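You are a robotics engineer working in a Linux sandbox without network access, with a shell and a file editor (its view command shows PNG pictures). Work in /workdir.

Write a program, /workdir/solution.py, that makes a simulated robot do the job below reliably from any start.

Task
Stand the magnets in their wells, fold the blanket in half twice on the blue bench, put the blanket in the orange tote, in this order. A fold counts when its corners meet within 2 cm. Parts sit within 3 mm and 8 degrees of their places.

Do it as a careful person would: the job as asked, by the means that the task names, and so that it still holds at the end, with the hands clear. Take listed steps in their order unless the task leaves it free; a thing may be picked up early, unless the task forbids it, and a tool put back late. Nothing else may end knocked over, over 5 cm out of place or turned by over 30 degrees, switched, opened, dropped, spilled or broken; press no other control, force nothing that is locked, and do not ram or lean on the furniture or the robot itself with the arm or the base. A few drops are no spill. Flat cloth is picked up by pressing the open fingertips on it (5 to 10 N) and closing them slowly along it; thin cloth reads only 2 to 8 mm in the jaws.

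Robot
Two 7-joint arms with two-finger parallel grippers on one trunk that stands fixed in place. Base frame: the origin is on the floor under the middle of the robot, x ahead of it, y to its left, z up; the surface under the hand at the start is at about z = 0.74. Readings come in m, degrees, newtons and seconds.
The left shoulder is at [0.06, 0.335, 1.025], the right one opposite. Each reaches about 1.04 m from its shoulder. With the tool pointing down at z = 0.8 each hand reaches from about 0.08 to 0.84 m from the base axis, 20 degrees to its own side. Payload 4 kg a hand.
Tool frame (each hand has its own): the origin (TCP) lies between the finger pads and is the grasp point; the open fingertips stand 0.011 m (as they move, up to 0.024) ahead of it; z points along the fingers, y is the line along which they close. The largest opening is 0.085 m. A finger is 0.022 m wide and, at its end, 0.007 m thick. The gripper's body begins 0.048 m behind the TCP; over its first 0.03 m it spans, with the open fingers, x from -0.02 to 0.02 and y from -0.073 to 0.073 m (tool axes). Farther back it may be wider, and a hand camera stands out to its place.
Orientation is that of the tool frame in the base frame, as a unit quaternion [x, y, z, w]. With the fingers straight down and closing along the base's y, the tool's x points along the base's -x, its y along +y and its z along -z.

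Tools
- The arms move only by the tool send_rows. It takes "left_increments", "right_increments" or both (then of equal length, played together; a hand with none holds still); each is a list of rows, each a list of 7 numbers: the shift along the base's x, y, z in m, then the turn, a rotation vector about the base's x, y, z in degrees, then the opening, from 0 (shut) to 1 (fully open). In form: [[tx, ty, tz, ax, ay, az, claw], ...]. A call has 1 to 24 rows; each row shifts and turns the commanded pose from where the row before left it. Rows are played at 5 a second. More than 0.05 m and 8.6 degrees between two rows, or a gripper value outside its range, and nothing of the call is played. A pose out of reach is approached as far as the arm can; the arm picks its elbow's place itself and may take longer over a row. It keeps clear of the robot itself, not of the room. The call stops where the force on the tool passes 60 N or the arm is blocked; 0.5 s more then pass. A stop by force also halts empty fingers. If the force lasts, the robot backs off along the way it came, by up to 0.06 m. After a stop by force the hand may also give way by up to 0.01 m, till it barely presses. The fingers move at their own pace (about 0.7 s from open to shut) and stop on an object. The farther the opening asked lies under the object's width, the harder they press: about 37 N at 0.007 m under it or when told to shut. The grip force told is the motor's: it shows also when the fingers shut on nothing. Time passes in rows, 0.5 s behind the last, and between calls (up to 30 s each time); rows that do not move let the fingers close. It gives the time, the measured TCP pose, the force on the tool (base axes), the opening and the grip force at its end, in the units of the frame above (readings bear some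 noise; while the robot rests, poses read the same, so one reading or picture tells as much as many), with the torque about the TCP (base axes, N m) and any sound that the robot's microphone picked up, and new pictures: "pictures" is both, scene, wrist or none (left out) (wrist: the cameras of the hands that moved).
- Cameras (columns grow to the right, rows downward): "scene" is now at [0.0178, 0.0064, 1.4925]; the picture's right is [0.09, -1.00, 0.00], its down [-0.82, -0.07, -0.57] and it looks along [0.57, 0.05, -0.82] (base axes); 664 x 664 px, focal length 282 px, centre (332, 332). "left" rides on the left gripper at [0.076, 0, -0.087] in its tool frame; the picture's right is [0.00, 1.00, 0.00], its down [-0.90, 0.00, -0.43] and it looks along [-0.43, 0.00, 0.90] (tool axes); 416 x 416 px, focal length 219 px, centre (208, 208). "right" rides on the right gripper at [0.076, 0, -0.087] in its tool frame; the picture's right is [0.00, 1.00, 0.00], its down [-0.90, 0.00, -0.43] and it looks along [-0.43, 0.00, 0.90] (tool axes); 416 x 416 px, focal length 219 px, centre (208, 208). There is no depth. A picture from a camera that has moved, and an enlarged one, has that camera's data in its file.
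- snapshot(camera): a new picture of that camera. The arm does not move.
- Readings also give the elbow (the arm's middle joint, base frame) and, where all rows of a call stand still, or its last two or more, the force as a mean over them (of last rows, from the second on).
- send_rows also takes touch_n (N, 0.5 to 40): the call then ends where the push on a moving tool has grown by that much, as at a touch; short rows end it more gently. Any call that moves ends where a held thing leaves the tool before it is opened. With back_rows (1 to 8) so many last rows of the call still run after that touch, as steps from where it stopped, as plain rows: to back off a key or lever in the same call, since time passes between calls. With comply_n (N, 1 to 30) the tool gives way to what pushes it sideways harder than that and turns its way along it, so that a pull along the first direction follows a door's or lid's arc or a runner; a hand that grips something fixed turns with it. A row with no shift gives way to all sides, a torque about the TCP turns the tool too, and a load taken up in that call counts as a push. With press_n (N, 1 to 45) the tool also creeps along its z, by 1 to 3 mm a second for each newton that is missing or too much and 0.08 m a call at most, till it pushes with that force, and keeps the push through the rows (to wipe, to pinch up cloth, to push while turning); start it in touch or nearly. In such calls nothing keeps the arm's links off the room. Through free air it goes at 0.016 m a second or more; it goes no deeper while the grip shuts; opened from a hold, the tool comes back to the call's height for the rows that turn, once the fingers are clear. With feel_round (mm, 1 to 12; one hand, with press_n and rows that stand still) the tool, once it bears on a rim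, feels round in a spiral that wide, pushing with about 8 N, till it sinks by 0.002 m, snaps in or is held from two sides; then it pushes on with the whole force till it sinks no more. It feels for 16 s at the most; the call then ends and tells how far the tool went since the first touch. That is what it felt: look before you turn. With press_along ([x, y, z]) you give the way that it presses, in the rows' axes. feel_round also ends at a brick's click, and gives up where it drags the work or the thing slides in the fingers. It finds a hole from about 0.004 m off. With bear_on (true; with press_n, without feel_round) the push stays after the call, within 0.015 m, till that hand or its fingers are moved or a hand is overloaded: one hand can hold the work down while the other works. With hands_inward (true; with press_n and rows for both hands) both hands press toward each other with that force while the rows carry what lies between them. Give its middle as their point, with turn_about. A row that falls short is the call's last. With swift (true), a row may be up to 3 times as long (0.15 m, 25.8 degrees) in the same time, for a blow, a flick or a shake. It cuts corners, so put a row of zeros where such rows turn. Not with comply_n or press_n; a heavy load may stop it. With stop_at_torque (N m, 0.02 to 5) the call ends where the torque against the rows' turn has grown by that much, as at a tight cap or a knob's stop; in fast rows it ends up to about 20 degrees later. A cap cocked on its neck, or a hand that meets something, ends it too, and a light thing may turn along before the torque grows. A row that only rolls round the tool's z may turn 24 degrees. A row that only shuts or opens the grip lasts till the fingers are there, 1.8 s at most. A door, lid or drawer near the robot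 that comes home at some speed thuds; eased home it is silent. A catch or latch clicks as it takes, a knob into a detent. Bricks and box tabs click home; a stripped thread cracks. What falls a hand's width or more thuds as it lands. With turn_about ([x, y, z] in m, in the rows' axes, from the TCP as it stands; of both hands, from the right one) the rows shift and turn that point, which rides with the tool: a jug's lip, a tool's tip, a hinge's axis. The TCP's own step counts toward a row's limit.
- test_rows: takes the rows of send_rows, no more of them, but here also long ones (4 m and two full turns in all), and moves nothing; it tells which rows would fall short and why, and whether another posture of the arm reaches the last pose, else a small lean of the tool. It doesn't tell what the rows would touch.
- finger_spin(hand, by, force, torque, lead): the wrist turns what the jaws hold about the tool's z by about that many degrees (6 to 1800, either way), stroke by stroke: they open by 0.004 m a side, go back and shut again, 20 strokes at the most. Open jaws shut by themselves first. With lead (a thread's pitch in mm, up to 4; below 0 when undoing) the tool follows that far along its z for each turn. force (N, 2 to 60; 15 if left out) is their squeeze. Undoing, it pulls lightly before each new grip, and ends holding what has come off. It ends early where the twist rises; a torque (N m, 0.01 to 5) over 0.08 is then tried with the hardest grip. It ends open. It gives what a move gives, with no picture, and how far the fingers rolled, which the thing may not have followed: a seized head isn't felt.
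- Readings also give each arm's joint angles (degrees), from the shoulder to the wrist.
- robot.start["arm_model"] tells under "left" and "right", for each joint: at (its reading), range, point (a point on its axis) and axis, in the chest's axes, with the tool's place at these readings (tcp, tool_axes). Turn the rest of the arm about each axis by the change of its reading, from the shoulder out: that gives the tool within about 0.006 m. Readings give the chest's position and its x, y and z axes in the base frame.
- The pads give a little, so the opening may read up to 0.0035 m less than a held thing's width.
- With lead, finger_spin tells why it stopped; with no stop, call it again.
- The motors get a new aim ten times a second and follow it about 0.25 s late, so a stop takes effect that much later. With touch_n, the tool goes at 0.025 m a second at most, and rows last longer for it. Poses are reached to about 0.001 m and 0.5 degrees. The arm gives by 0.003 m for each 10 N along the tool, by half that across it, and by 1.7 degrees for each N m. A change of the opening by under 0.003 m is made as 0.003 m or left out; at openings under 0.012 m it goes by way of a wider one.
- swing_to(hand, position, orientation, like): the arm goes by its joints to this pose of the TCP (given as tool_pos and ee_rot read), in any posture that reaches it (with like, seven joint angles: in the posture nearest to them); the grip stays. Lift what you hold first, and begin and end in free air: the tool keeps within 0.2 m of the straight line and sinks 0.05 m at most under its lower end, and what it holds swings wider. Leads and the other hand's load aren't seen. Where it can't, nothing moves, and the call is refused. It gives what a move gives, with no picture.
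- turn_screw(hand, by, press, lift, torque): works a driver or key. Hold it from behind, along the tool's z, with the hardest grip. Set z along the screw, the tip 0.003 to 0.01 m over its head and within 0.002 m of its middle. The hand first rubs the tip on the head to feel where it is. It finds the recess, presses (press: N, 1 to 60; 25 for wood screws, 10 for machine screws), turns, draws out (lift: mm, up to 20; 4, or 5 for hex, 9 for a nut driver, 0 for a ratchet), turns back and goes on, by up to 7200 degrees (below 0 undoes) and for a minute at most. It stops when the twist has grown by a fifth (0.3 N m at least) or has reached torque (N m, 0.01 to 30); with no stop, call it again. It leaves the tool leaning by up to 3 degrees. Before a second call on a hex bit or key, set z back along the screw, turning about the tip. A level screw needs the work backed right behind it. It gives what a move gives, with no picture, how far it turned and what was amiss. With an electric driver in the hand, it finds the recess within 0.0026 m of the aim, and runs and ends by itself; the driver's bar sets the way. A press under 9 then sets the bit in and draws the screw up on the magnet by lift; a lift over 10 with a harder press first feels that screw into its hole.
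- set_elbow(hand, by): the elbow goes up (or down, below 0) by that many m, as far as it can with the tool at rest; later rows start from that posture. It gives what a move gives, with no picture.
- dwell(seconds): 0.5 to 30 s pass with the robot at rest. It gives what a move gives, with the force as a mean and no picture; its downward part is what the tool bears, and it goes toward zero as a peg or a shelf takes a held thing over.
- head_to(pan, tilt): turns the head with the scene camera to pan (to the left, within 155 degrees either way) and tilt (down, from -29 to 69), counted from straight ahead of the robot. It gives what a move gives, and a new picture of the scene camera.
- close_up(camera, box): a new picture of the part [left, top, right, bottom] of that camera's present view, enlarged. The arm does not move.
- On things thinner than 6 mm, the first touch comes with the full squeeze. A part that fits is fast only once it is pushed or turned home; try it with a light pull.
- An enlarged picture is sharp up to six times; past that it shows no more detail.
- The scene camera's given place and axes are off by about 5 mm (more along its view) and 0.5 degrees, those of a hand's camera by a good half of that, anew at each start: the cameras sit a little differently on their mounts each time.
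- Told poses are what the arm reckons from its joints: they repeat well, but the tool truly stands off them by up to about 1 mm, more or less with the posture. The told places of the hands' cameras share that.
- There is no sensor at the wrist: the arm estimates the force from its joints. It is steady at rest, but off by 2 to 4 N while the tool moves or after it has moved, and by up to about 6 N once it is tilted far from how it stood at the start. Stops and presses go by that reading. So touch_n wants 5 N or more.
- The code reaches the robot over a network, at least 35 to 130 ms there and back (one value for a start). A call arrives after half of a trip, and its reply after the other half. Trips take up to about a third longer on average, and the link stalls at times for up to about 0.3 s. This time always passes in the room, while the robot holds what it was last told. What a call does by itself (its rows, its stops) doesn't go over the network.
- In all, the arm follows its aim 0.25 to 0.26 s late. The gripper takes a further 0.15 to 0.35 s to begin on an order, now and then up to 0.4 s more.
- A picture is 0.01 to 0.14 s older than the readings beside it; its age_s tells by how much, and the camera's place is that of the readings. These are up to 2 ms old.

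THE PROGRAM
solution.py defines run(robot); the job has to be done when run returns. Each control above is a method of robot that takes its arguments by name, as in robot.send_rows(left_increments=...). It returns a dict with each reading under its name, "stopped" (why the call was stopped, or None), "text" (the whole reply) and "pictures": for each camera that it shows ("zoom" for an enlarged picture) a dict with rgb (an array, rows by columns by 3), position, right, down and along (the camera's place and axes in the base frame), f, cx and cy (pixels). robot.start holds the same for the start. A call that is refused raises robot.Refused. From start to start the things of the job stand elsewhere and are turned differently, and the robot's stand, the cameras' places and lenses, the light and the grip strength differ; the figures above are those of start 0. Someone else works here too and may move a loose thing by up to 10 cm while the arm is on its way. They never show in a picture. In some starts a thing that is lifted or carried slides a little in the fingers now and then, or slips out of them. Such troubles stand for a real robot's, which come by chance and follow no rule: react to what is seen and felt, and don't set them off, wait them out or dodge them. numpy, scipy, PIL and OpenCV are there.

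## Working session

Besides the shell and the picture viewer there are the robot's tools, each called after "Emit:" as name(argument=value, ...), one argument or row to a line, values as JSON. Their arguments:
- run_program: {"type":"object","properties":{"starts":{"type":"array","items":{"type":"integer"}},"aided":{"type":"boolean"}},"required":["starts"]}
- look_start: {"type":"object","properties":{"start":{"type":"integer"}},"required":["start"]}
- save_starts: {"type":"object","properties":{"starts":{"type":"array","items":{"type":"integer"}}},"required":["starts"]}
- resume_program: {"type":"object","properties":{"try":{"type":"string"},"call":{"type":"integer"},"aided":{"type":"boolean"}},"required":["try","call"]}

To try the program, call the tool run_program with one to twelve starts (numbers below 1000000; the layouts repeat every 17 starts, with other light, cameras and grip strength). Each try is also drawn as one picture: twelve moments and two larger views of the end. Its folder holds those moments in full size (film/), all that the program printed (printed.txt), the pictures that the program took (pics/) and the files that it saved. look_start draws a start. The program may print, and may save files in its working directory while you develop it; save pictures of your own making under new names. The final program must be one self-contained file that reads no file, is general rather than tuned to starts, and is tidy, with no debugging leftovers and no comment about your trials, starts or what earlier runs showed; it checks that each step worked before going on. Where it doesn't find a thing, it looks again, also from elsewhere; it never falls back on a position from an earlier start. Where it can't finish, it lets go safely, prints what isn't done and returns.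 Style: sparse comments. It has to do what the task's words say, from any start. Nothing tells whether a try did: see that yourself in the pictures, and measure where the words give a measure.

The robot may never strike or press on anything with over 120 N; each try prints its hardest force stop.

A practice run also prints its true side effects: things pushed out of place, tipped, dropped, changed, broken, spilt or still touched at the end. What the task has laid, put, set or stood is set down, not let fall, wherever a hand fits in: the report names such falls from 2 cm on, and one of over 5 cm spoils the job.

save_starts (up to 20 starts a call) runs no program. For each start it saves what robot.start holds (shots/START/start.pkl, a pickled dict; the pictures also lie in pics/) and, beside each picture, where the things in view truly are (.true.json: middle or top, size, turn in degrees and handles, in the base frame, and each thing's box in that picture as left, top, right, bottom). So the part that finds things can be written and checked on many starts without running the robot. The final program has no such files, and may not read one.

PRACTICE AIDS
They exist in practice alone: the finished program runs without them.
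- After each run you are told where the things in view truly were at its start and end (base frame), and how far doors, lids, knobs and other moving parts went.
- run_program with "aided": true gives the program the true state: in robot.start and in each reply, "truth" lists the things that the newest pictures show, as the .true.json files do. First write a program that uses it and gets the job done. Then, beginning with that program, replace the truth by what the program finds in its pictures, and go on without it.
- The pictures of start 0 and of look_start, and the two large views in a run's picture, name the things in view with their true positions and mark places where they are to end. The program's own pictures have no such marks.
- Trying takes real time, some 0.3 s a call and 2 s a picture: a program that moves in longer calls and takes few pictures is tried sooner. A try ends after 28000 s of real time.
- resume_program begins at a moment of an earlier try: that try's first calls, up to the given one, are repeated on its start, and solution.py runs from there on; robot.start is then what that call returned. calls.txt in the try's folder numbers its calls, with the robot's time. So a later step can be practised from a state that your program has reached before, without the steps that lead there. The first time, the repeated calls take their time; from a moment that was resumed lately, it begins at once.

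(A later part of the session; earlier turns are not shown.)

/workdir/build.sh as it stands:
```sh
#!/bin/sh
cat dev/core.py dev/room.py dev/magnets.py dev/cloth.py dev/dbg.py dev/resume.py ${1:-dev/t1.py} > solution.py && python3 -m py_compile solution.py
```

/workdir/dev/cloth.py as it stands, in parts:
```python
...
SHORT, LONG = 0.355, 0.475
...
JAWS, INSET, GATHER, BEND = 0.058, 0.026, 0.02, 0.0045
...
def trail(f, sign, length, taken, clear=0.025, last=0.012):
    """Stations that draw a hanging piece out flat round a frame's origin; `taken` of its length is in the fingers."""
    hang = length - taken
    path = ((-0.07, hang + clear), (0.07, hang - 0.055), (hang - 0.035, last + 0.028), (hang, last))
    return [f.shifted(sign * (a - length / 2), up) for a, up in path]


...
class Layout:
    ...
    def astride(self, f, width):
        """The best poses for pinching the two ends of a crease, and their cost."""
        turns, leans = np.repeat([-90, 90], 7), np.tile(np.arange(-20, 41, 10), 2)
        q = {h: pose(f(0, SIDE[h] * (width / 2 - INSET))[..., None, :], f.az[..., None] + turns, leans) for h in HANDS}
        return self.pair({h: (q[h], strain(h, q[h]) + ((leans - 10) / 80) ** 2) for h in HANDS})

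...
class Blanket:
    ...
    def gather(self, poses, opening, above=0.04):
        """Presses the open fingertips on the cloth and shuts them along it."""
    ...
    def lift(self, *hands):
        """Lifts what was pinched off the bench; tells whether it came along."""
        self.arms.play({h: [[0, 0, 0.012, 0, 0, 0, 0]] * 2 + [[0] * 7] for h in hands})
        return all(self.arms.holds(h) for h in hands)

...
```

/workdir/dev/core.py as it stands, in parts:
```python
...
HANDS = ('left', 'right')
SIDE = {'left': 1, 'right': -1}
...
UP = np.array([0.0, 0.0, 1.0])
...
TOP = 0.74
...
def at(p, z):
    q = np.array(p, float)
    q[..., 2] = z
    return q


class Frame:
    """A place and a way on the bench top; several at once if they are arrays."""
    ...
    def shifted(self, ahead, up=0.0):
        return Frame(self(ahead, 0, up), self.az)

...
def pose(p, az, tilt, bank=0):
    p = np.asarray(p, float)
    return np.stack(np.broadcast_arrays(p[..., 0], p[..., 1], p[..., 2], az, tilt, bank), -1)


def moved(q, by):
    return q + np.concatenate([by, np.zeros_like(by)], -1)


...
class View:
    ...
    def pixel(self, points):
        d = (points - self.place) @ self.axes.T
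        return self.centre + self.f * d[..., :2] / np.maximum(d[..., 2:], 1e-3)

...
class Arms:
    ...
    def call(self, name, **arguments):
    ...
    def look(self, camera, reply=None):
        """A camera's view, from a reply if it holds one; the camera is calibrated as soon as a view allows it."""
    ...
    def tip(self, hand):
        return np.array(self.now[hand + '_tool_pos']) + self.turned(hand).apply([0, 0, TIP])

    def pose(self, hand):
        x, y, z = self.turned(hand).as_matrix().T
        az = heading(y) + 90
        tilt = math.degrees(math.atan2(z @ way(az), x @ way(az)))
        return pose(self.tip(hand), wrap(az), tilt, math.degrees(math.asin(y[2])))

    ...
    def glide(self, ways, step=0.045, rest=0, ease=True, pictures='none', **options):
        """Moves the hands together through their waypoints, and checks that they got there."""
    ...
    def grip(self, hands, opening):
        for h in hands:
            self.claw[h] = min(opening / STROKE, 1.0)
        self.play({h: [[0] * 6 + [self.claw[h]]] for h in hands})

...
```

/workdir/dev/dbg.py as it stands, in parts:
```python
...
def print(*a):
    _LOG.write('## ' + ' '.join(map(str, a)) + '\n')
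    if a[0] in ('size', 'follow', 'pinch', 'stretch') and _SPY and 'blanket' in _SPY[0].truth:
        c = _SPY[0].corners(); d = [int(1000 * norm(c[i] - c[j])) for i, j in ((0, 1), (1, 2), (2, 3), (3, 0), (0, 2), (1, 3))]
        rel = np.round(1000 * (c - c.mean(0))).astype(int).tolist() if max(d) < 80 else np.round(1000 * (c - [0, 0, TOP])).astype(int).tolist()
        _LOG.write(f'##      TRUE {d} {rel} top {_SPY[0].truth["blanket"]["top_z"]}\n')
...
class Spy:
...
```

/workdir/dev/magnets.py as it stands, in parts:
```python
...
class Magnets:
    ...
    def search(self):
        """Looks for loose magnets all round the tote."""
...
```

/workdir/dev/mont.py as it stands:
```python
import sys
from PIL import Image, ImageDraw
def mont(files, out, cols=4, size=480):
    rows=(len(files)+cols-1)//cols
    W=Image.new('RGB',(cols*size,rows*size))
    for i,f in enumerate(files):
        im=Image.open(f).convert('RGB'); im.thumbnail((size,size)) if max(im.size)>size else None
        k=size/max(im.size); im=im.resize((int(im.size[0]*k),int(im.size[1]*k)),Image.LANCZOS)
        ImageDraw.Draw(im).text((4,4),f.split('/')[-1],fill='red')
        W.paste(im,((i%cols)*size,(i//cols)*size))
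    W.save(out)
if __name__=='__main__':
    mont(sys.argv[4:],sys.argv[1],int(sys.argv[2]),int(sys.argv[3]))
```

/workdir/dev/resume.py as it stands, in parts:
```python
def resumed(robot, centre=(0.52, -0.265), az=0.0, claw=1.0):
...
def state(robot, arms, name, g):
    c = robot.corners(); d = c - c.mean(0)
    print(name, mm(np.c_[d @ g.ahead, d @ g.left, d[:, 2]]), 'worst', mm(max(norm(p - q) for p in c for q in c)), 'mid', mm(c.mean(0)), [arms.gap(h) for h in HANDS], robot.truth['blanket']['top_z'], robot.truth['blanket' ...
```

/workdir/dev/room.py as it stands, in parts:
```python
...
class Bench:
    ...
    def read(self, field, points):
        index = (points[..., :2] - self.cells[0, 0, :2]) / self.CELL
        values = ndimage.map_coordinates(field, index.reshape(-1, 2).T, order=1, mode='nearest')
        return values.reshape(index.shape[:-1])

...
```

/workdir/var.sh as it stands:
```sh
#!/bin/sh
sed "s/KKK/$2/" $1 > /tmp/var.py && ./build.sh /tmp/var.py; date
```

View /workdir/v/m.png

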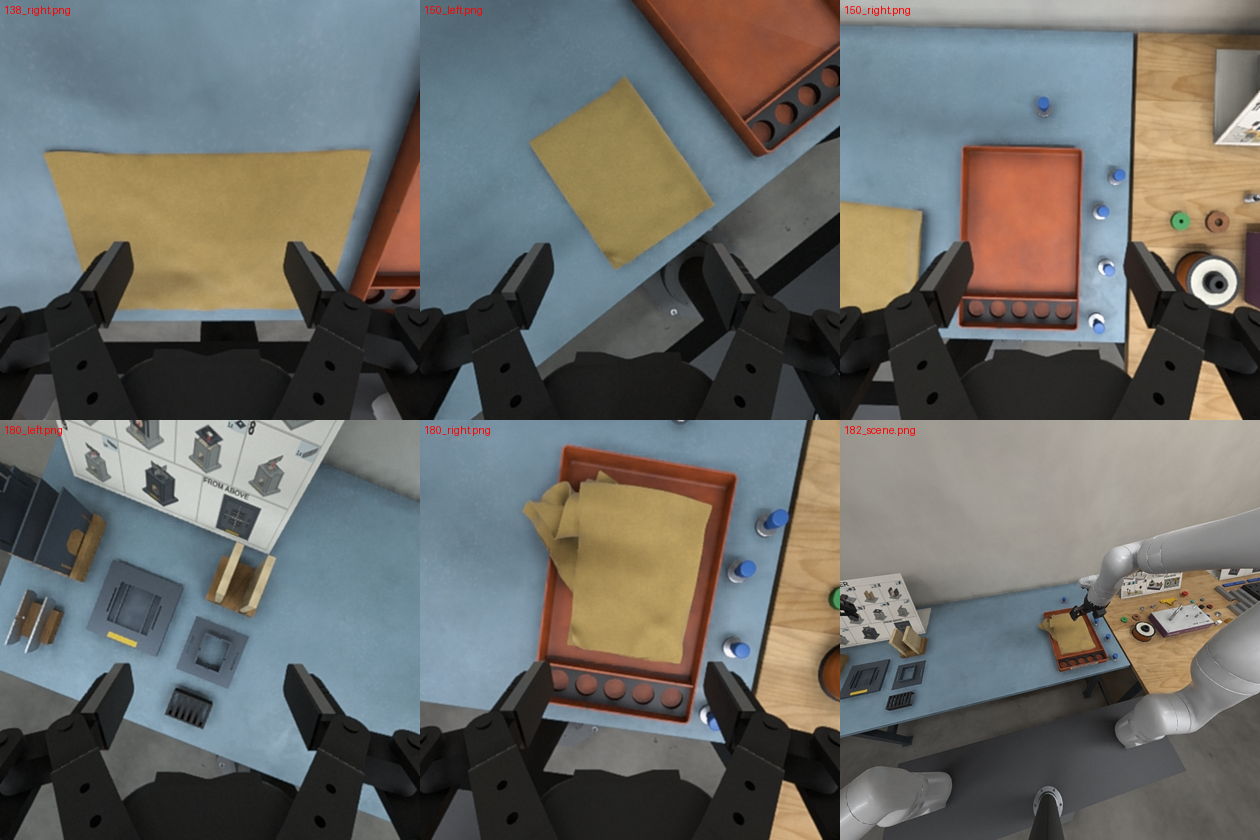

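```bash
cd /workdir && python3 - <<'EOF'
import re,glob
for f in sorted(glob.glob('runs/*/log.txt')):
    L=[l for l in open(f).read().split('\n') if l.startswith('[')]
    last={}; t0=None; out=[]
    for l in L:
        m=re.search(r't=([\d.]+)',l)
        if not m: continue
        t=float(m.group(1)); ev=[]
        for h,z,fz,gap,g in re.findall(r'\| (.) \[[^\]]*?([\d.]+) *\] F\[[^\]]*, ([-\d.]+)\] gap (\S+) g(\S+)',l):
            gap=float(gap); g=float(g)
            if last.get(h,1)>0.0095 and (gap<0.009 or g>20) and gap<0.016 and gap>0.0012: ev.append(f'{h} z{float(z)*1000-740:.0f} F{float(fz):.0f} from{last.get(h,1)*1000:.0f} gap{gap*1000:.1f} g{g:.0f}')
            last[h]=gap if g<20 else 0
        if ev and t0: out.append(f'{t-t0:.1f}s '+' & '.join(ev))
        t0=t
    if out: print(f[5:15],' | '.join(out)[:900])
EOF
```

```text
006_start0 3.0s l z6 F9 from40 gap6.4 g27
006_start1 7.9s r z7 F7 from40 gap3.1 g5 | 1.7s l z380 F1 from85 gap2.0 g30 | 1.9s r z364 F2 from85 gap1.7 g31 | 1.9s l z369 F1 from85 gap2.0 g31 | 2.1s r z376 F1 from85 gap1.7 g31 | 5.5s l z404 F1 from85 gap2.7 g5
006_start1 3.5s l z5 F6 from40 gap2.5 g40 | 1.8s r z358 F2 from85 gap1.5 g41 | 2.4s l z349 F-2 from85 gap1.5 g41
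006_start1 7.7s l z5 F6 from40 gap2.7 g6 | 5.5s r z342 F4 from85 gap2.0 g4
006_start2 7.9s l z8 F6 from40 gap5.1 g5 | 1.8s r z359 F-1 from85 gap1.5 g24 | 1.8s l z403 F1 from85 gap1.5 g24 | 2.0s r z361 F-1 from85 gap2.1 g24
006_start4 7.9s r z7 F7 from40 gap4.8 g4 | 1.7s l z367 F-3 from85 gap1.6 g29
006_start7 8.0s l z7 F7 from40 gap3.5 g4 | 1.8s r z384 F5 from85 gap1.5 g37 | 1.8s l z367 F-2 from85 gap2.0 g36
006_start9 7.9s l z6 F7 from40 gap3.9 g6 | 2.0s r z389 F2 from85 gap2.1 g43 | 2.0s l z402 F-1 from85 gap1.5 g42 | 1.8s r z376 F2 from85 gap1.5 g43 | 3.0s l z384 F-1 from85 gap2.1 g43
007_start0 2.4s l z6 F7 from40 gap10.8 g37 | 5.6s r z336 F-1 from85 gap2.0 g4 | 2.4s l z331 F0 from85 gap1.6 g29
007_start1 4.3s r z6 F7 from40 gap4.4 g31 | 1.9s l z325 F1 from85 gap1.7 g31 | 2.2s r z331 F2 from85 gap2.0 g31 | 7.2s l z6 F6 from36 gap1.7 g0 | 8.1s l z5 F6 from44 gap2.4 g6 | 5.5s r z322 F0 from85 gap2.0 g5 | 12.3s l z6 F7 from28 gap1.7 g0 | 3.9s l z6 F7 from36 gap1.7 g31
007_start1 7.6s l z6 F7 from40 gap4.7 g12 | 3.0s r z317 F2 from85 gap2.5 g41 | 7.5s l z8 F7 from28 gap7.7 g21
007_start2 7.0s l z9 F7 from40 gap3.2 g4 | 1.7s r z367 F-0 from85 gap2.1 g24 | 2.4s l z326 F1 from85 gap1.5 g24 | 1.8s r z317 F-0 from85 gap2.1 g24 | 3.6s l z6 F8 from45 gap2.1 g24
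007_start7 7.9s l z7 F6 from40 gap4.0 g11 | 2.0s r z322 F4 from85 gap1.5 g37
007_start9 7.6s l z6 F6 from40 gap3.6 g6 | 2.0s r z326 F1 from85 gap2.1 g42 | 3.0s l z341 F-0 from85 gap1.5 g43 | 2.0s r z325 F2 from85 gap2.1 g43 | 4.0s r z6 F7 from37 gap1.5 g43
008_start1 9.9s l z2 F8 from61 gap2.7 g7 & r z3 F7 from60 gap4.1 g6 | 10.8s l z6 F8 from60 gap3.7 g31 & r z7 F6 from61 gap3.1 g11 | 12.8s l z3 F7 from40 gap4.1 g31 & r z2 F7 from40 gap3.7 g5 | 5.5s l z7 F8 from40 gap3.1 g31 & r z8 F6 from39 gap3.1 g31 | 8.7s l z2 F7 from50 gap1.7 g31 & r z2 F7 from50 gap2.7 g10 | 9.9s l z5 F7 from50 gap4.4 g5 & r z6 F6 from50 gap3.1 g31 | 4.5s r z2 F7 from30 gap2.0 g31 | 7.6s r z4 F4 from40 gap2.7 g2 | 8.7s l z3 F11 from40 gap4.4 g7 & r z2 F11 from40 gap3.7 g5 | 3.5s r z3 F6 from40 gap3.7 g31 | 10.0s l z7 F7 from85 gap7.1 g13 & r z7 F7 from85 gap6.5 g9 | 10.3s l z3 F7 from50 gap2.7 g13 & r z4 F7 from50 gap4.1 g10
009_start1 12.0s l z4 F8 from61 gap6.5 g10 & r z4 F8 from60 gap3.7 g31
010_start1 9.2s l z4 F7 from61 gap4.8 g6 & r z4 F8 from60 gap4.8 g6
011_start1 4.1s l z4 F9 from66 gap7.1 g14 & r z3 F9 from65 gap3.7 g31
012_start0 10.0s l z6 F7 from51 gap1.6 g4 | 7.0s l z6 F9 from51 gap2.0 g37 | 9.2s l z3 F8 from50 gap2.0 g19 | 11.2s l z2 F9 from50 gap2.4 g8 | 9.2s l z6 F8 from61 gap2.8 g6 | 11.4s l z6 F8 from60 gap3.6 g7 | 5.0s l z2 F9 from60 gap2.0 g37 | 5.4s l z2 F8 from60 gap10.8 g36 | 9.4s l z6 F8 from61 gap3.6 g6 | 11.2s l z6 F7 from61 gap4.0 g10 | 5.8s l z2 F8 from60 gap2.4 g36 | 9.6s l z2 F9 from60 gap3.2 g4 | 9.2s l z6 F7 from50 gap4.0 g8 | 9.1s l z5 F8 from50 gap2.8 g4 | 5.8s l z2 F8 from50 gap14.0 g34 | 5.7s l z2 F8 from50 gap2.0 g37 | 9.2s l z6 F8 from66 gap6.0 g9 | 9.2s l z6 F8 from66 gap5.6 g8 | 5.2s l z5 F8 from65 gap7.2 g30 | 11.4s l z2 F8 from65 gap4.8 g5 | 11.4s l z7 F7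 from61 gap4.4 g10 | 9.0s l z4 F8 from60 gap6.4 g13
013_start1 3.8s l z5 F8 from58 gap2.4 g31 & r z4 F7 from58 gap2.4 g31
014_start1 3.7s l z5 F8 from58 gap4.8 g4 & r z5 F11 from58 gap5.4 g5
017_start1 10.7s l z5 F7 from70 gap6.1 g5 & r z5 F9 from70 gap2.4 g31
018_start1 10.9s l z3 F8 from70 gap5.4 g4 & r z4 F8 from70 gap7.5 g7
019_start1 6.5s l z2 F8 from85 gap3.1 g31 & r z6 F6 from85 gap2.4 g31 | 4.2s l z3 F8 from85 gap4.4 g30 & r z6 F6 from85 gap5.1 g20 | 11.5s l z6 F4 from85 gap6.5 g18 & r z7 F3 from85 gap2.4 g29 | 9.0s l z7 F8 from85 gap7.5 g29 & r z3 F8 from85 gap6.8 g10 | 25.4s l z11 F12 from85 gap7.1 g28 & r z2 F11 from85 gap8.5 g10
020_start1 12.0s l z3 F8 from85 gap3.7 g25 & r z3 F8 from85 gap5.1 g4
022_start1 4.5s l z5 F8 from58 gap3.1 g13 & r z5 F8 from58 gap2.4 g31 | 7.1s l z4 F9 from85 gap7.5 g26 & r z4 F8 from85 gap11.6 g27 | 10.1s l z6 F8 from85 gap6.5 g15 & r z9 F8 from85 gap2.7 g31 | 3.9s r z14 F12 from58 gap5.1 g21
023_start1 3.9s l z3 F8 from58 gap2.7 g30 & r z4 F6 from58 gap5.4 g4 | 12.5s l z4 F8 from85 gap6.8 g4 & r z4 F8 from85 gap3.1 g30 | 11.9s l z4 F8 from85 gap8.2 g5 & r z8 F8 from85 gap7.5 g4 | 4.0s r z5 F9 from58 gap5.4 g3
024_start1 4.7s l z2 F8 from58 gap2.0 g31 & r z4 F10 from58 gap2.4 g31 | 7.3s l z3 F9 from85 gap12.2 g31 & r z3 F8 from85 gap2.4 g30 | 6.5s l z6 F8 from85 gap3.7 g31 & r z9 F7 from85 gap3.7 g32
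025_start1 8.3s l z3 F7 from85 gap3.1 g29 & r z3 F8 from85 gap2.4 g31
026_start1 14.7s l z3 F9 from51 gap2.4 g31 & r z3 F8 from50 gap5.4 g4 | 9.0s l z6 F10 from51 gap2.7 g14 & r z4 F10 from50 gap8.2 g9 | 1.9s l z46 F-1 from45 gap2.0 g31 | 9.4s l z3 F11 from41 gap2.4 g31 & r z3 F12 from41 gap2.7 g29 | 7.2s l z4 F10 from50 gap2.7 g31 & r z3 F10 from50 gap3.7 g8 | 6.5s l z3 F10 from71 gap3.1 g30 & r z3 F10 from71 gap7.1 g28 | 7.8s l z3 F10 from61 gap12.9 g31 & r z3 F10 from61 gap4.4 g6 | 5.5s l z4 F10 from46 gap4.4 g30 & r z3 F10 from46 gap3.7 g32
027_start1 5.9s l z3 F10 from65 gap2.4 g31 & r z3 F8 from65 gap2.4 g31 | 10.2s l z3 F9 from65 gap8.2 g7 & r z8 F8 from65 gap11.9 g29
028_start1 11.3s l z3 F9 from65 gap13.6 g27 & r z7 F8 from65 gap4.8 g8
029_start1 10.2s l z2 F8 from65 gap6.1 g8 & r z6 F8 from65 gap13.6 g29
030_start1 10.4s l z2 F8 from65 gap5.4 g4 & r z7 F8 from65 gap12.9 g31
031_start1 11.3s l z2 F8 from85 gap6.8 g4 & r z6 F8 from85 gap7.1 g4
032_start1 9.6s l z2 F7 from50 gap2.4 g31 & r z7 F8 from50 gap4.4 g5
033_start1 10.5s l z2 F7 from50 gap5.4 g5 & r z7 F7 from50 gap4.1 g5
034_start1 3.2s r z5 F8 from58 gap4.4 g7
035_start1 3.6s l z6 F8 from58 gap4.4 g31 & r z7 F8 from58 gap5.4 g6
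036_start1 3.1s l z4 F8 from58 gap6.8 g4 & r z9 F7 from58 gap4.1 g3
037_start1 4.0s r z10 F8 from59 gap6.8 g0
041_start1 9.8s l z9 F8 from50 gap6.5 g10 & r z6 F8 from50 gap6.1 g12
042_start1 3.0s l z7 F8 from52 gap11.9 g29 & r z5 F8 from52 gap3.7 g7
043_start1 3.2s l z5 F8 from58 gap4.8 g7 & r z10 F8 from59 gap3.7 g5
044_start1 10.3s l z6 F7 from50 gap5.1 g7 & r z2 F9 from50 gap4.1 g4
046_start1 0.8s l z2 F7 from1000 gap5.4 g4 & r z7 F7 from1000 gap4.1 g5 | 1.7s l z2 F2 from14 gap4.4 g31 & r z7 F-1 from14 gap3.1 g31 | 5.5s l z2 F2 from20 gap4.8 g31 & r z7 F0 from20 gap3.7 g10
047_start1 4.5s l z7 F8 from46 gap10.5 g28 & r z6 F10 from45 gap10.5 g29 | 1.9s l z8 F3 from13 gap10.9 g30 & r z10 F6 from11 gap6.5 g25
048_start1 5.5s l z3 F7 from10 gap3.1 g8 & r z3 F7 from10 gap3.1 g7 | 5.5s l z3 F2 from12 gap3.1 g3 & r z4 F1 from12 gap2.7 g30 | 5.5s l z3 F2 from12 gap2.7 g8 | 5.5s l z3 F3 from12 gap3.1 g3 | 2.1s l z6 F7 from11 gap4.4 g31 & r z5 F12 from11 gap2.4 g30 | 1.9s l z8 F10 from10 gap4.1 g31 & r z4 F8 from11 gap8.5 g25
049_start1 5.5s l z4 F12 from10 gap3.1 g7 & r z3 F11 from11 gap4.1 g7
050_start1 5.5s l z3 F11 from10 gap2.7 g7 & r z3 F9 from10 gap2.4 g31
051_start1 6.9s r z22 F-0 from11 gap2.4 g31 | 6.9s l z28 F-2 from10 gap2.7 g5 & r z19 F-3 from11 gap4.4 g31 | 3.0s l z32 F-2 from35 gap2.7 g31 & r z33 F-0 from36 gap4.1 g31
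052_start1 7.0s l z30 F-0 from30 gap2.7 g6 & r z29 F0 from29 gap2.7 g4 | 3.0s l z29 F-2 from15 gap12.9 g30 & r z19 F-2 from11 gap4.4 g31 | 3.4s l z32 F-1 from35 gap2.4 g30 & r z32 F-2 from35 gap4.4 g30
053_start1 5.6s l z3 F11 from11 gap3.1 g5 & r z4 F12 from10 gap2.7 g8 | 5.7s l z8 F11 from11 gap3.7 g5 & r z2 F13 from12 gap4.4 g31 | 1.3s l z8 F3 from40 gap2.4 g31 & r z6 F3 from39 gap3.7 g31 | 5.6s l z7 F8 from11 gap3.7 g11
054_start1 5.5s l z3 F7 from10 gap2.7 g7 & r z3 F7 from11 gap2.7 g7 | 5.6s l z8 F7 from11 gap4.1 g9 & r z2 F8 from10 gap4.4 g31 | 1.4s l z9 F5 from41 gap2.4 g31 & r z6 F4 from40 gap4.1 g30 | 2.0s l z9 F6 from12 gap2.4 g31 | 5.5s l z9 F7 from11 gap3.1 g8 | 1.6s l z8 F7 from10 gap4.4 g30
```

```bash
cd /workdir && sed -n '92,112p' runs/054_start1/calls.txt | cut -c1-150; grep '^\[' runs/054_start1/log.txt | sed -n '10,22p' | cut -c1-330; cat runs/054_start1/pics/182_scene.json
```

```text
92 282.4 s send_rows
93 286.6 s send_rows
94 290.5 s send_rows
95 293.3 s send_rows
96 294.6 s send_rows
97 303.4 s send_rows
98 308.9 s send_rows
99 310.1 s send_rows
100 314.5 s send_rows
101 319.4 s send_rows
102 320.8 s send_rows
103 323.3 s send_rows
104 326.8 s send_rows
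105 330.1 s send_rows
106 333.9 s send_rows
107 336.1 s send_rows
108 337.5 s send_rows
109 342.0 s send_rows
110 347.6 s send_rows
111 348.7 s send_rows
112 352.6 s send_rows
[10] send_rows grip<sweep_off<fold_once t=320.8 real=186  | l [0.5576 0.2035 0.7551] F[-0.9, 0.5, -0.4] gap 0.0255 g0.1 q[ -6  48 -23  93  12  40  72] | r [ 0.5576 -0.093   0.7553] F[0.1, -1.4, 1.2] gap 0.0255 g0.0 q[ 12  48 -14  88   1  40  69]
[11] send_rows sweep_off<fold_once<fold_and_store t=323.3 real=193  | l [0.588  0.2032 0.8355] F[1.2, 1.3, -0.9] gap 0.0255 g0.1 q[ -7  44 -26  83  10  54  73] | r [ 0.5879 -0.093   0.8356] F[-0.8, -2.5, -0.6] gap 0.0255 g0.1 q[ 11  45 -14  78   1  55  69]
[12] send_rows reach<view_at<inspect t=326.8 real=198 right+left | l [0.3927 0.1013 0.9994] F[3.0, 0.2, -1.5] gap 0.0853 g0.1 q[  5  -2 -28 119  -2  38   3] | r [ 0.5593 -0.3206  1.0601] F[-1.2, 1.3, -2.0] gap 0.0853 g0.1 q[ 5  7  6 97 -2 50  2]
[13] send_rows reach<view_at<survey_tote t=330.1 real=202 right+left | l [0.5269 0.5173 1.0601] F[0.3, -0.8, -0.3] gap 0.0853 g0.0 q[-20   8   4  96  -2  51   3] | r [ 0.3909 -0.2846  1.0398] F[0.2, 0.4, -1.3] gap 0.0853 g0.1 q[  8 -15   1 122   0  48   1]
[14] send_rows reach<hover<refine t=333.9 real=206 right+left | l [0.3617 0.0549 0.8715] F[1.6, 1.0, -0.2] gap 0.0853 g0.1 q[  51   20  -16  128   62   37 -117] | r [0.5454 0.0549 0.8709] F[-2.2, -1.1, 1.4] gap 0.0853 g0.2 q[ 33  50 -13  58  11  73 -45]
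[15] send_rows gather<fold_again<fold_and_store t=336.1 real=211  | l [0.3626 0.0595 0.7496] F[0.6, -0.9, -0.2] gap 0.0503 g0.0 q[  56   40   -9  134  105   33 -165] | r [0.5459 0.0583 0.7449] F[-2.8, 0.2, 1.5] gap 0.0503 g0.0 q[ 33  59 -12  64  12  58 -46]
[16] send_rows gather<fold_again<fold_and_store t=337.5 real=217  | l [0.3626 0.0591 0.745 ] F[-0.7, 1.1, 10.2] gap 0.0507 g2.1 q[  56   41   -9  134  106   34 -167] | r [0.5463 0.0584 0.7388] F[-1.7, 1.1, 6.4] gap 0.0507 g1.0 q[ 33  59 -12  64  12  57 -46]
[17] send_rows gather<fold_again<fold_and_store t=342.0 real=245  | l [0.3635 0.0592 0.748 ] F[2.2, 1.5, 8.7] gap 0.0112 g5.7 q[  56   40  -10  134  106   34 -166] | r [0.5473 0.0583 0.7422] F[-2.3, -1.9, 9.9] gap 0.0105 g2.6 q[ 33  59 -12  64  11  57 -46]
[18] send_rows grip<gather<fold_again t=347.6 real=279  | l [0.363  0.0579 0.7478] F[1.6, -0.1, 6.9] gap 0.0041 g9.0 q[  56   40  -10  134  105   34 -166] | r [0.5475 0.0583 0.7421] F[-2.9, -2.2, 7.5] gap 0.0044 g30.7 q[ 33  59 -12  64  12  58 -46]
[19] send_rows lift<take_along<fold_again t=348.7 real=292  | l [0.3628 0.0589 0.7677] F[1.3, 0.0, -2.7] gap 0.0037 g8.9 q[  56   36   -9  134   98   32 -158] | r [0.5463 0.0571 0.7601] F[1.1, 1.5, -1.0] gap 0.0044 g30.5 q[ 33  58 -12  63  11  60 -46]
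[20] send_rows follow<take_along<fold_again t=352.6 real=333  | l [0.3626 0.1744 0.9185] F[1.8, -0.8, 0.1] gap 0.0037 g8.7 q[ 37  10 -25 131  53  50 -96] | r [0.5461 0.1731 0.9182] F[-0.7, 2.1, 1.9] gap 0.0044 g30.8 q[ 22  47 -26  67  -6  49 -35]
[21] send_rows follow<take_along<fold_again t=356.0 real=371  | l [ 0.3615 -0.0502  0.749 ] F[2.1, 2.4, 6.6] gap 0.0031 g6.8 q[  60   45  -14  115   80   39 -141] | r [ 0.5454 -0.0506  0.7482] F[-3.0, 2.8, 5.1] gap 0.0048 g30.5 q[ 21  58 -14  68   7  64 -34]
[22] send_rows grip<fold_again<fold_and_store t=358.2 real=388  | l [ 0.3616 -0.0506  0.7502] F[0.8, 1.3, 0.0] gap 0.0347 g0.1 q[  60   44  -14  115   80   39 -141] | r [ 0.5458 -0.051   0.7467] F[-0.6, 0.0, 1.1] gap 0.0347 g0.2 q[ 21  58 -14  68   8  64 -34]
{"position": [0.0189, -0.0189, 1.4964], "right": [-0.2451, -0.9695, 0.0], "down": [-0.7643, 0.1932, -0.6153], "along": [0.5965, -0.1508, -0.7883], "f": 284.0, "cx": 332.0, "cy": 332.0, "age_s": 0.071}
```

```bash
cd /workdir && cat > dev/t23.py <<'EOF'


def head_zoom(arms, p, half=0.06):
    v = View(arms.call('snapshot', camera='scene')['pictures']['scene']) if not hasattr(arms, 'head') else arms.head
    arms.head = v
    x, y = v.pixel(p); r = 55
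    arms.call('close_up', camera='scene', box=[int(x - r), int(y - r), int(x + r), int(y + r)])

def grips_(arms): return [(arms.gap(h), arms.now[h + '_grasp_force']) for h in HANDS]

def run(robot):
    robot = Spy(robot)
    try:
        arms, bench = resumed(robot, claw=1.0)
        b = Blanket(arms, bench, 0.0275)
        f, width = Frame(np.array([0.4535, 0.0545, TOP]), 89.8), 0.235
        g = Frame(f.origin, -90.0)
        grips = b.layout.astride(f, width)[0]
        print(grips)
        b.gather(grips, KKK)
        for _ in range(2):
            weak = [h for h in HANDS if arms.now[h + '_grasp_force'] < 20]
            if weak:
                arms.glide({h: [moved(arms.pose(h), 0.003 * UP)] for h in weak}, ease=False)
                arms.grip(weak, 0.025); arms.grip(weak, 0)
                print('again', grips_(arms))
        b.lift(*HANDS)
        def go(stations, bank, **k):
            arms.glide({h: [pose(s(0, SIDE[h] * (width / 2 - INSET)), grips[h][3], grips[h][4], bank) for s in stations] for h in HANDS}, **k)
        packet = f.shifted(0.0)
        for bank, last, extra in ((0, 0.014, 0), (-35, 0.022, 0), (0, 0.03, 0.03)):
            st = trail(packet, -1, SHORT / 2, 0.024, last=last)
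            go([Frame(at(f(-0.04), 0.88), f.az), st[0]], bank, step=0.04, rest=3)
            state(robot, arms, f'hang {bank}', g)
            go(st[1:], bank, step=0.028)
            state(robot, arms, f'laid {bank} {last}', g)
            if extra:
                go([st[-1].shifted(-extra)], bank, step=0.02)
                state(robot, arms, f'dragged', g)
                go([st[-1].shifted(-extra - 0.012, -0.018)], bank, step=0.02)
                state(robot, arms, f'down', g)
        head_zoom(arms, arms.tip('left'))
        held = {h: arms.pose(h) for h in HANDS}
        arms.grip(HANDS, 0.035)
        arms.glide({h: [moved(q, 0.06 * UP)] for h, q in held.items()}, pictures='wrist')
        head_zoom(arms, held['left'][:3])
        arms.call('close_up', camera='left', box=[148, 180, 268, 300])
        state(robot, arms, 'free', g)
        arms.glide({h: [moved(q, -0.006 * UP)] for h, q in held.items()})
        arms.grip(HANDS, 0)
        print('again', grips_(arms))
        b.lift(*HANDS)
        st = trail(packet, -1, SHORT / 2, 0.024)
        go([Frame(at(f(-0.04), 0.88), f.az), st[0]], 0, step=0.04, rest=3)
        state(robot, arms, 'hang', g)
    except Exception:
        print(_tb.format_exc())
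        arms.look('scene')
EOF
./var.sh dev/t23.py "0.05"
```

```text
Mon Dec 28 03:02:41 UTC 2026
```

Emit:
resume_program(
  try="054_start1",
  call=106,
  aided=true,
)

```text
start 1: the program ran to its end; ended at 365 s after 13 calls; force stops 0; side effects: spark blanket is still touched; picture: runs/055_start1/film.png
truly, at the start (base frame, m): magnet middle [0.575, -0.422, 0.757], turned 58.0 degrees; magnet middle [0.352, -0.42, 0.757], turned 84.0 degrees; magnet middle [0.464, -0.437, 0.757], turned -59.0 degrees; magnet middle [0.646, -0.451, 0.757], turned -143.0 degrees; magnet middle [0.78, -0.303, 0.757], turned -150.0 degrees; blanket middle [0.621, 0.149, 0.76], its own corners [[0.463, 0.176, 0.741], [0.582, 0.106, 0.741], [0.682, 0.225, 0.746], [0.626, 0.102, 0.741]], 23% lying open; blue bench top [0.625, 0.234, 0.74], turned 90.0 degrees; orange tote top [0.548, -0.265, 0.744], turned -90.0 degrees; spool washer middle [0.56, -0.585, 0.745], turned -90.0 degrees; small wire spool middle [0.45, -0.628, 0.769], turned -90.0 degrees; tote middle [0.52, -0.265, 0.756], turned -90.0 degrees; brake disc middle [0.56, -0.66, 0.745], turned -90.0 degrees; brake spring middle [0.61, -0.725, 0.75], turned -90.0 degrees; wing nut middle [0.61, -0.795, 0.75], turned -90.0 degrees
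truly, at the end (base frame, m): magnet middle [0.575, -0.422, 0.757], turned 58.0 degrees; magnet middle [0.464, -0.437, 0.757], turned -59.0 degrees; magnet middle [0.646, -0.451, 0.757], turned -143.0 degrees; magnet middle [0.78, -0.303, 0.757], turned -150.0 degrees; blanket middle [0.453, 0.182, 0.832], its own corners [[0.34, 0.184, 0.753], [0.355, 0.198, 0.755], [0.342, 0.2, 0.745], [0.344, 0.194, 0.744]], 6% lying open; blue bench top [0.625, 0.234, 0.74], turned 90.0 degrees; firebrick liner middle [0.64, 0.474, 0.803], turned -90.0 degrees; fire grate middle [0.38, 0.5, 0.752], turned 0.0 degrees; flue top middle [0.5, 0.497, 0.75], turned -90.0 degrees; liner comb middle [0.64, 0.5, 0.752], turned -90.0 degrees; firebrick liner middle [0.64, 0.526, 0.803], turned -90.0 degrees
```

```bash
cd /workdir; grep '^##' runs/055_start1/log.txt | cut -c1-200; tail -3 runs/055_start1/log.txt | cut -c1-80; cd runs/055_start1/pics; python3 ../../../dev/mont.py ../../../v/m.png 3 600 *zoom.png
```

```text
## {'left': array([ 0.362 ,  0.0548,  0.74  , -0.2   , 30.    ,  0.    ]), 'right': array([ 0.545 ,  0.0542,  0.74  , -0.2   ,  0.    ,  0.    ])}
## pinch [(0.0071, 15.8), (0.0044, 30.6)]
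##      TRUE [308, 11, 315, 3, 312, 311] [[340, -100, 2], [351, 208, 3], [340, 212, 1], [342, -103, 1]] top 0.761
## again [(0.0071, 12.3), (0.0044, 31.2)]
## again [(0.0068, 14.0), (0.0044, 30.3)]
## Traceback (most recent call last):

[13] snapshot look<_run_code<_run_module_as_main t=None real=182 scene
     c [[0.34, 0.185, 0.753], [0.355, 0.2, 0.755], [0.343, 0.201, 0.745], [0.344Traceback (most recent call last):
  File "/workdir/runs/055_start1/pics/../../../dev/mont.py", line 13, in <module>
    mont(sys.argv[4:],sys.argv[1],int(sys.argv[2]),int(sys.argv[3]))
    ~~~~^^^^^^^^^^^^^^^^^^^^^^^^^^^^^^^^^^^^^^^^^^^^^^^^^^^^^^^^^^^^
  File "/workdir/runs/055_start1/pics/../../../dev/mont.py", line 7, in mont
    im=Image.open(f).convert('RGB'); im.thumbnail((size,size)) if max(im.size)>size else None
       ~~~~~~~~~~^^^
    fp = builtins.open(filename, "rb")
FileNotFoundError: [Errno 2] No such file or directory: '*zoom.png'
```

View /workdir/v/m.png

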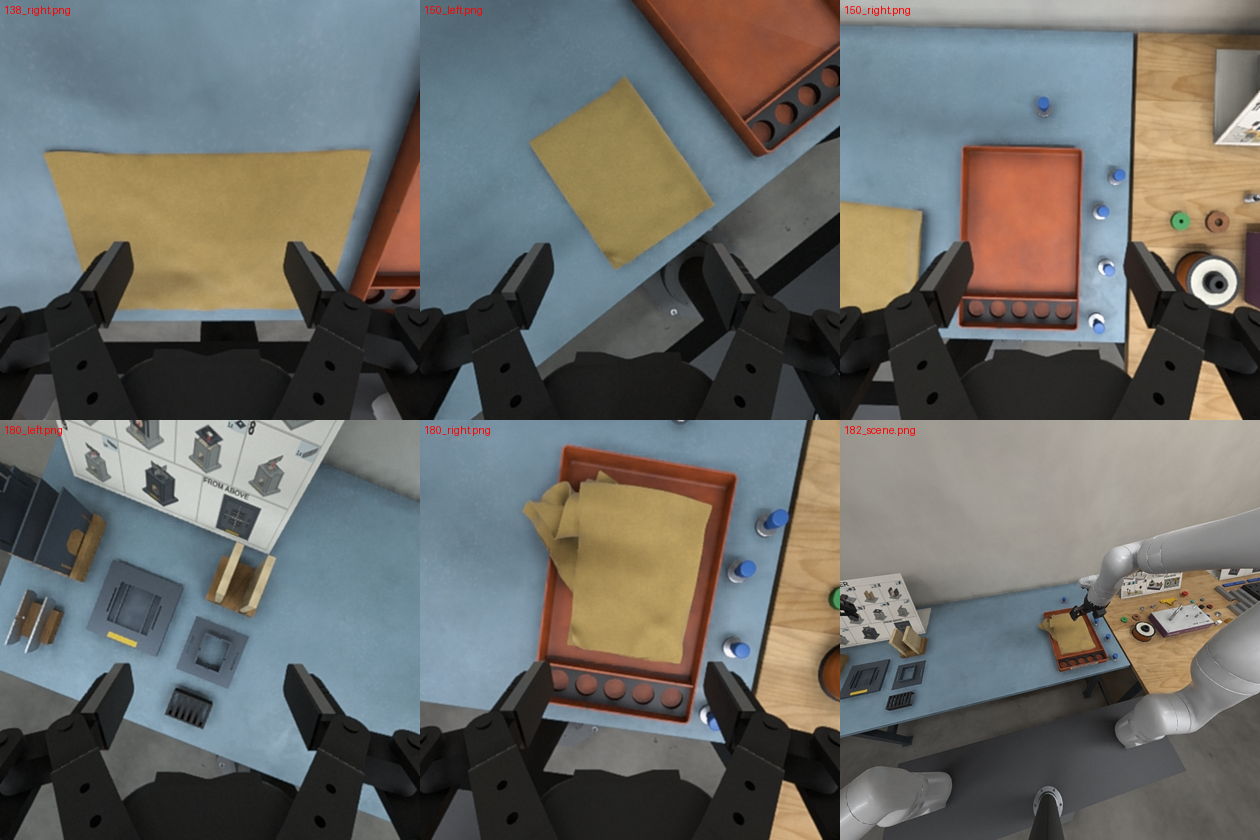

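```bash
cd /workdir && grep -A12 Traceback runs/055_start1/log.txt | cut -c1-200; grep -v '^##' runs/055_start1/log.txt | sed -E 's/<_run_code<_run_module_as_main//' | cut -c1-290 | sed -n '4,26p'
```

```text
## Traceback (most recent call last):
  File "solution.py", line 1484, in run
    go([Frame(at(f(-0.04), 0.88), f.az), st[0]], bank, step=0.04, rest=3)
    ~~^^^^^^^^^^^^^^^^^^^^^^^^^^^^^^^^^^^^^^^^^^^^^^^^^^^^^^^^^^^^^^^^^^^
  File "solution.py", line 1480, in go
    arms.glide({h: [pose(s(0, SIDE[h] * (width / 2 - INSET)), grips[h][3], grips[h][4], bank) for s in stations] for h in HANDS}, **k)
    ~~~~~~~~~~^^^^^^^^^^^^^^^^^^^^^^^^^^^^^^^^^^^^^^^^^^^^^^^^^^^^^^^^^^^^^^^^^^^^^^^^^^^^^^^^^^^^^^^^^^^^^^^^^^^^^^^^^^^^^^^^^^^^^^^^
  File "solution.py", line 388, in glide
    raise Setback('a hand did not get to its place')
<run_path>.Setback: a hand did not get to its place

[13] snapshot look<_run_code<_run_module_as_main t=None real=182 scene
     c [[0.34, 0.185, 0.753], [0.355, 0.2, 0.755], [0.343, 0.201, 0.745], [0.344, 0.195, 0.744]] open 0.06 top 0.927
[3] send_rows gather t=340.1 real=27  | l [0.3623 0.0533 0.7468] F[0.8, -0.7, 5.3] gap 0.0109 g3.0 q[  57   41   -9  134  105   34 -166] | r [0.5476 0.0545 0.7422] F[-2.4, -1.5, 7.3] gap 0.0109 g2.2 q[ 33  59 -12  65  12  57 -45]
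     c [[0.342, -0.104, 0.742], [0.351, 0.208, 0.743], [0.34, 0.212, 0.741], [0.345, -0.106, 0.741]] open 0.46 top 0.762
[4] send_rows grip<gather<_run_code t=345.6 real=54  | l [0.3624 0.0537 0.7472] F[1.1, 0.3, 6.3] gap 0.0071 g15.8 q[  57   40   -9  133  104   34 -166] | r [0.5473 0.0552 0.7421] F[0.2, 0.2, 8.4] gap 0.0044 g30.6 q[ 33  59 -12  65  12  57 -46]
     c [[0.34, -0.1, 0.742], [0.351, 0.208, 0.743], [0.34, 0.212, 0.741], [0.342, -0.103, 0.741]] open 0.46 top 0.761
[5] send_rows _run_code<_run_module_as_main t=346.5 real=59  | l [0.3623 0.0547 0.7477] F[0.5, 0.1, 1.8] gap 0.0068 g14.7 q[  57   40   -9  133  103   33 -164]
     c [[0.339, -0.099, 0.742], [0.351, 0.208, 0.743], [0.34, 0.212, 0.741], [0.341, -0.102, 0.741]] open 0.46 top 0.762
[6] send_rows grip t=347.8 real=65  | l [0.3622 0.0548 0.7474] F[0.9, 0.9, 1.0] gap 0.0248 g0.1 q[  57   40   -9  133  103   34 -165]
     c [[0.347, -0.109, 0.742], [0.359, 0.216, 0.743], [0.348, 0.22, 0.741], [0.349, -0.112, 0.741]] open 0.46 top 0.76
[7] send_rows grip t=353.4 real=95  | l [0.3622 0.0545 0.7477] F[1.3, 0.5, 1.7] gap 0.0071 g12.3 q[  57   40   -9  133  103   33 -164]
     c [[0.341, -0.102, 0.742], [0.354, 0.211, 0.743], [0.343, 0.215, 0.741], [0.343, -0.105, 0.741]] open 0.46 top 0.761
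[8] send_rows _run_code<_run_module_as_main t=354.1 real=101  | l [0.3619 0.0548 0.7494] F[1.5, 0.1, -1.7] gap 0.0071 g12.4 q[  57   40   -9  133  103   33 -164]
     c [[0.34, -0.101, 0.742], [0.354, 0.211, 0.743], [0.343, 0.215, 0.741], [0.343, -0.104, 0.741]] open 0.46 top 0.762
[9] send_rows grip t=355.3 real=107  | l [0.3617 0.0549 0.7494] F[0.7, 0.1, -1.9] gap 0.0252 g0.1 q[  57   40   -9  133  103   33 -164]
     c [[0.345, -0.106, 0.742], [0.356, 0.213, 0.743], [0.346, 0.217, 0.741], [0.347, -0.109, 0.741]] open 0.46 top 0.761
[10] send_rows grip t=360.8 real=138  | l [0.3615 0.0549 0.7497] F[0.8, 0.0, -1.9] gap 0.0068 g14.0 q[  57   40   -9  133  103   33 -164]
     c [[0.343, -0.105, 0.742], [0.355, 0.211, 0.743], [0.344, 0.215, 0.741], [0.346, -0.107, 0.741]] open 0.46 top 0.763
[11] send_rows lift t=362.0 real=147  | l [0.3619 0.0547 0.7735] F[1.4, 0.9, -2.9] gap 0.0068 g14.2 q[  57   36   -9  133   95   32 -155] | r [0.5452 0.0543 0.7606] F[0.0, -3.0, -1.4] gap 0.0044 g31.0 q[ 33  57 -12  65  11  59 -45]
     c [[0.338, -0.099, 0.742], [0.352, 0.205, 0.743], [0.341, 0.209, 0.741], [0.34, -0.101, 0.741]] open 0.45 top 0.787
[12] send_rows _run_code<_run_module_as_main t=364.8 real=180  | l [0.3621 0.1851 0.9128] F[1.0, -1.4, -1.3] gap 0.0068 g14.0 q[ 32   0 -14 141  53  27 -92] | r [0.5447 0.1773 0.9111] F[-0.8, -3.4, -0.2] gap 0.0044 g31.3 q[ 46  72  -9   2   9 106 -46]
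     > right hand out of reach, approached as far as the arm can: row 10 (row 10: joint 4 at its end (1 is at the shoulder); short by 0.007 m and 0.0 degrees)
     c [[0.341, 0.186, 0.753], [0.355, 0.201, 0.756], [0.343, 0.202, 0.745], [0.345, 0.197, 0.744]] open 0.06 top 0.927
  File "solution.py", line 1484, in run
    go([Frame(at(f(-0.04), 0.88), f.az), st[0]], bank, step=0.04, rest=3)
```

```bash
cd /workdir && ls runs/055_start1/pics runs/055_start1/film | head -30; python3 - <<'EOF'
from PIL import Image
import glob
a=Image.open('/workdir/runs/055_start1/film.png'); print(a.size)
w,h=a.size
a.crop((0,h*0.55,w,h)).save('/workdir/v/m.png')
EOF
```

```text
runs/055_start1/film:
00_279s.png
01_295s.png
02_295s.png
03_314s.png
04_314s.png
05_334s.png
06_334s.png
07_353s.png
08_353s.png
09_365s.png
10_365s.png
11_365s.png

runs/055_start1/pics:
139_left.json
139_left.png
139_right.json
139_right.png
154_scene.json
154_scene.png
(1280, 1000)
```

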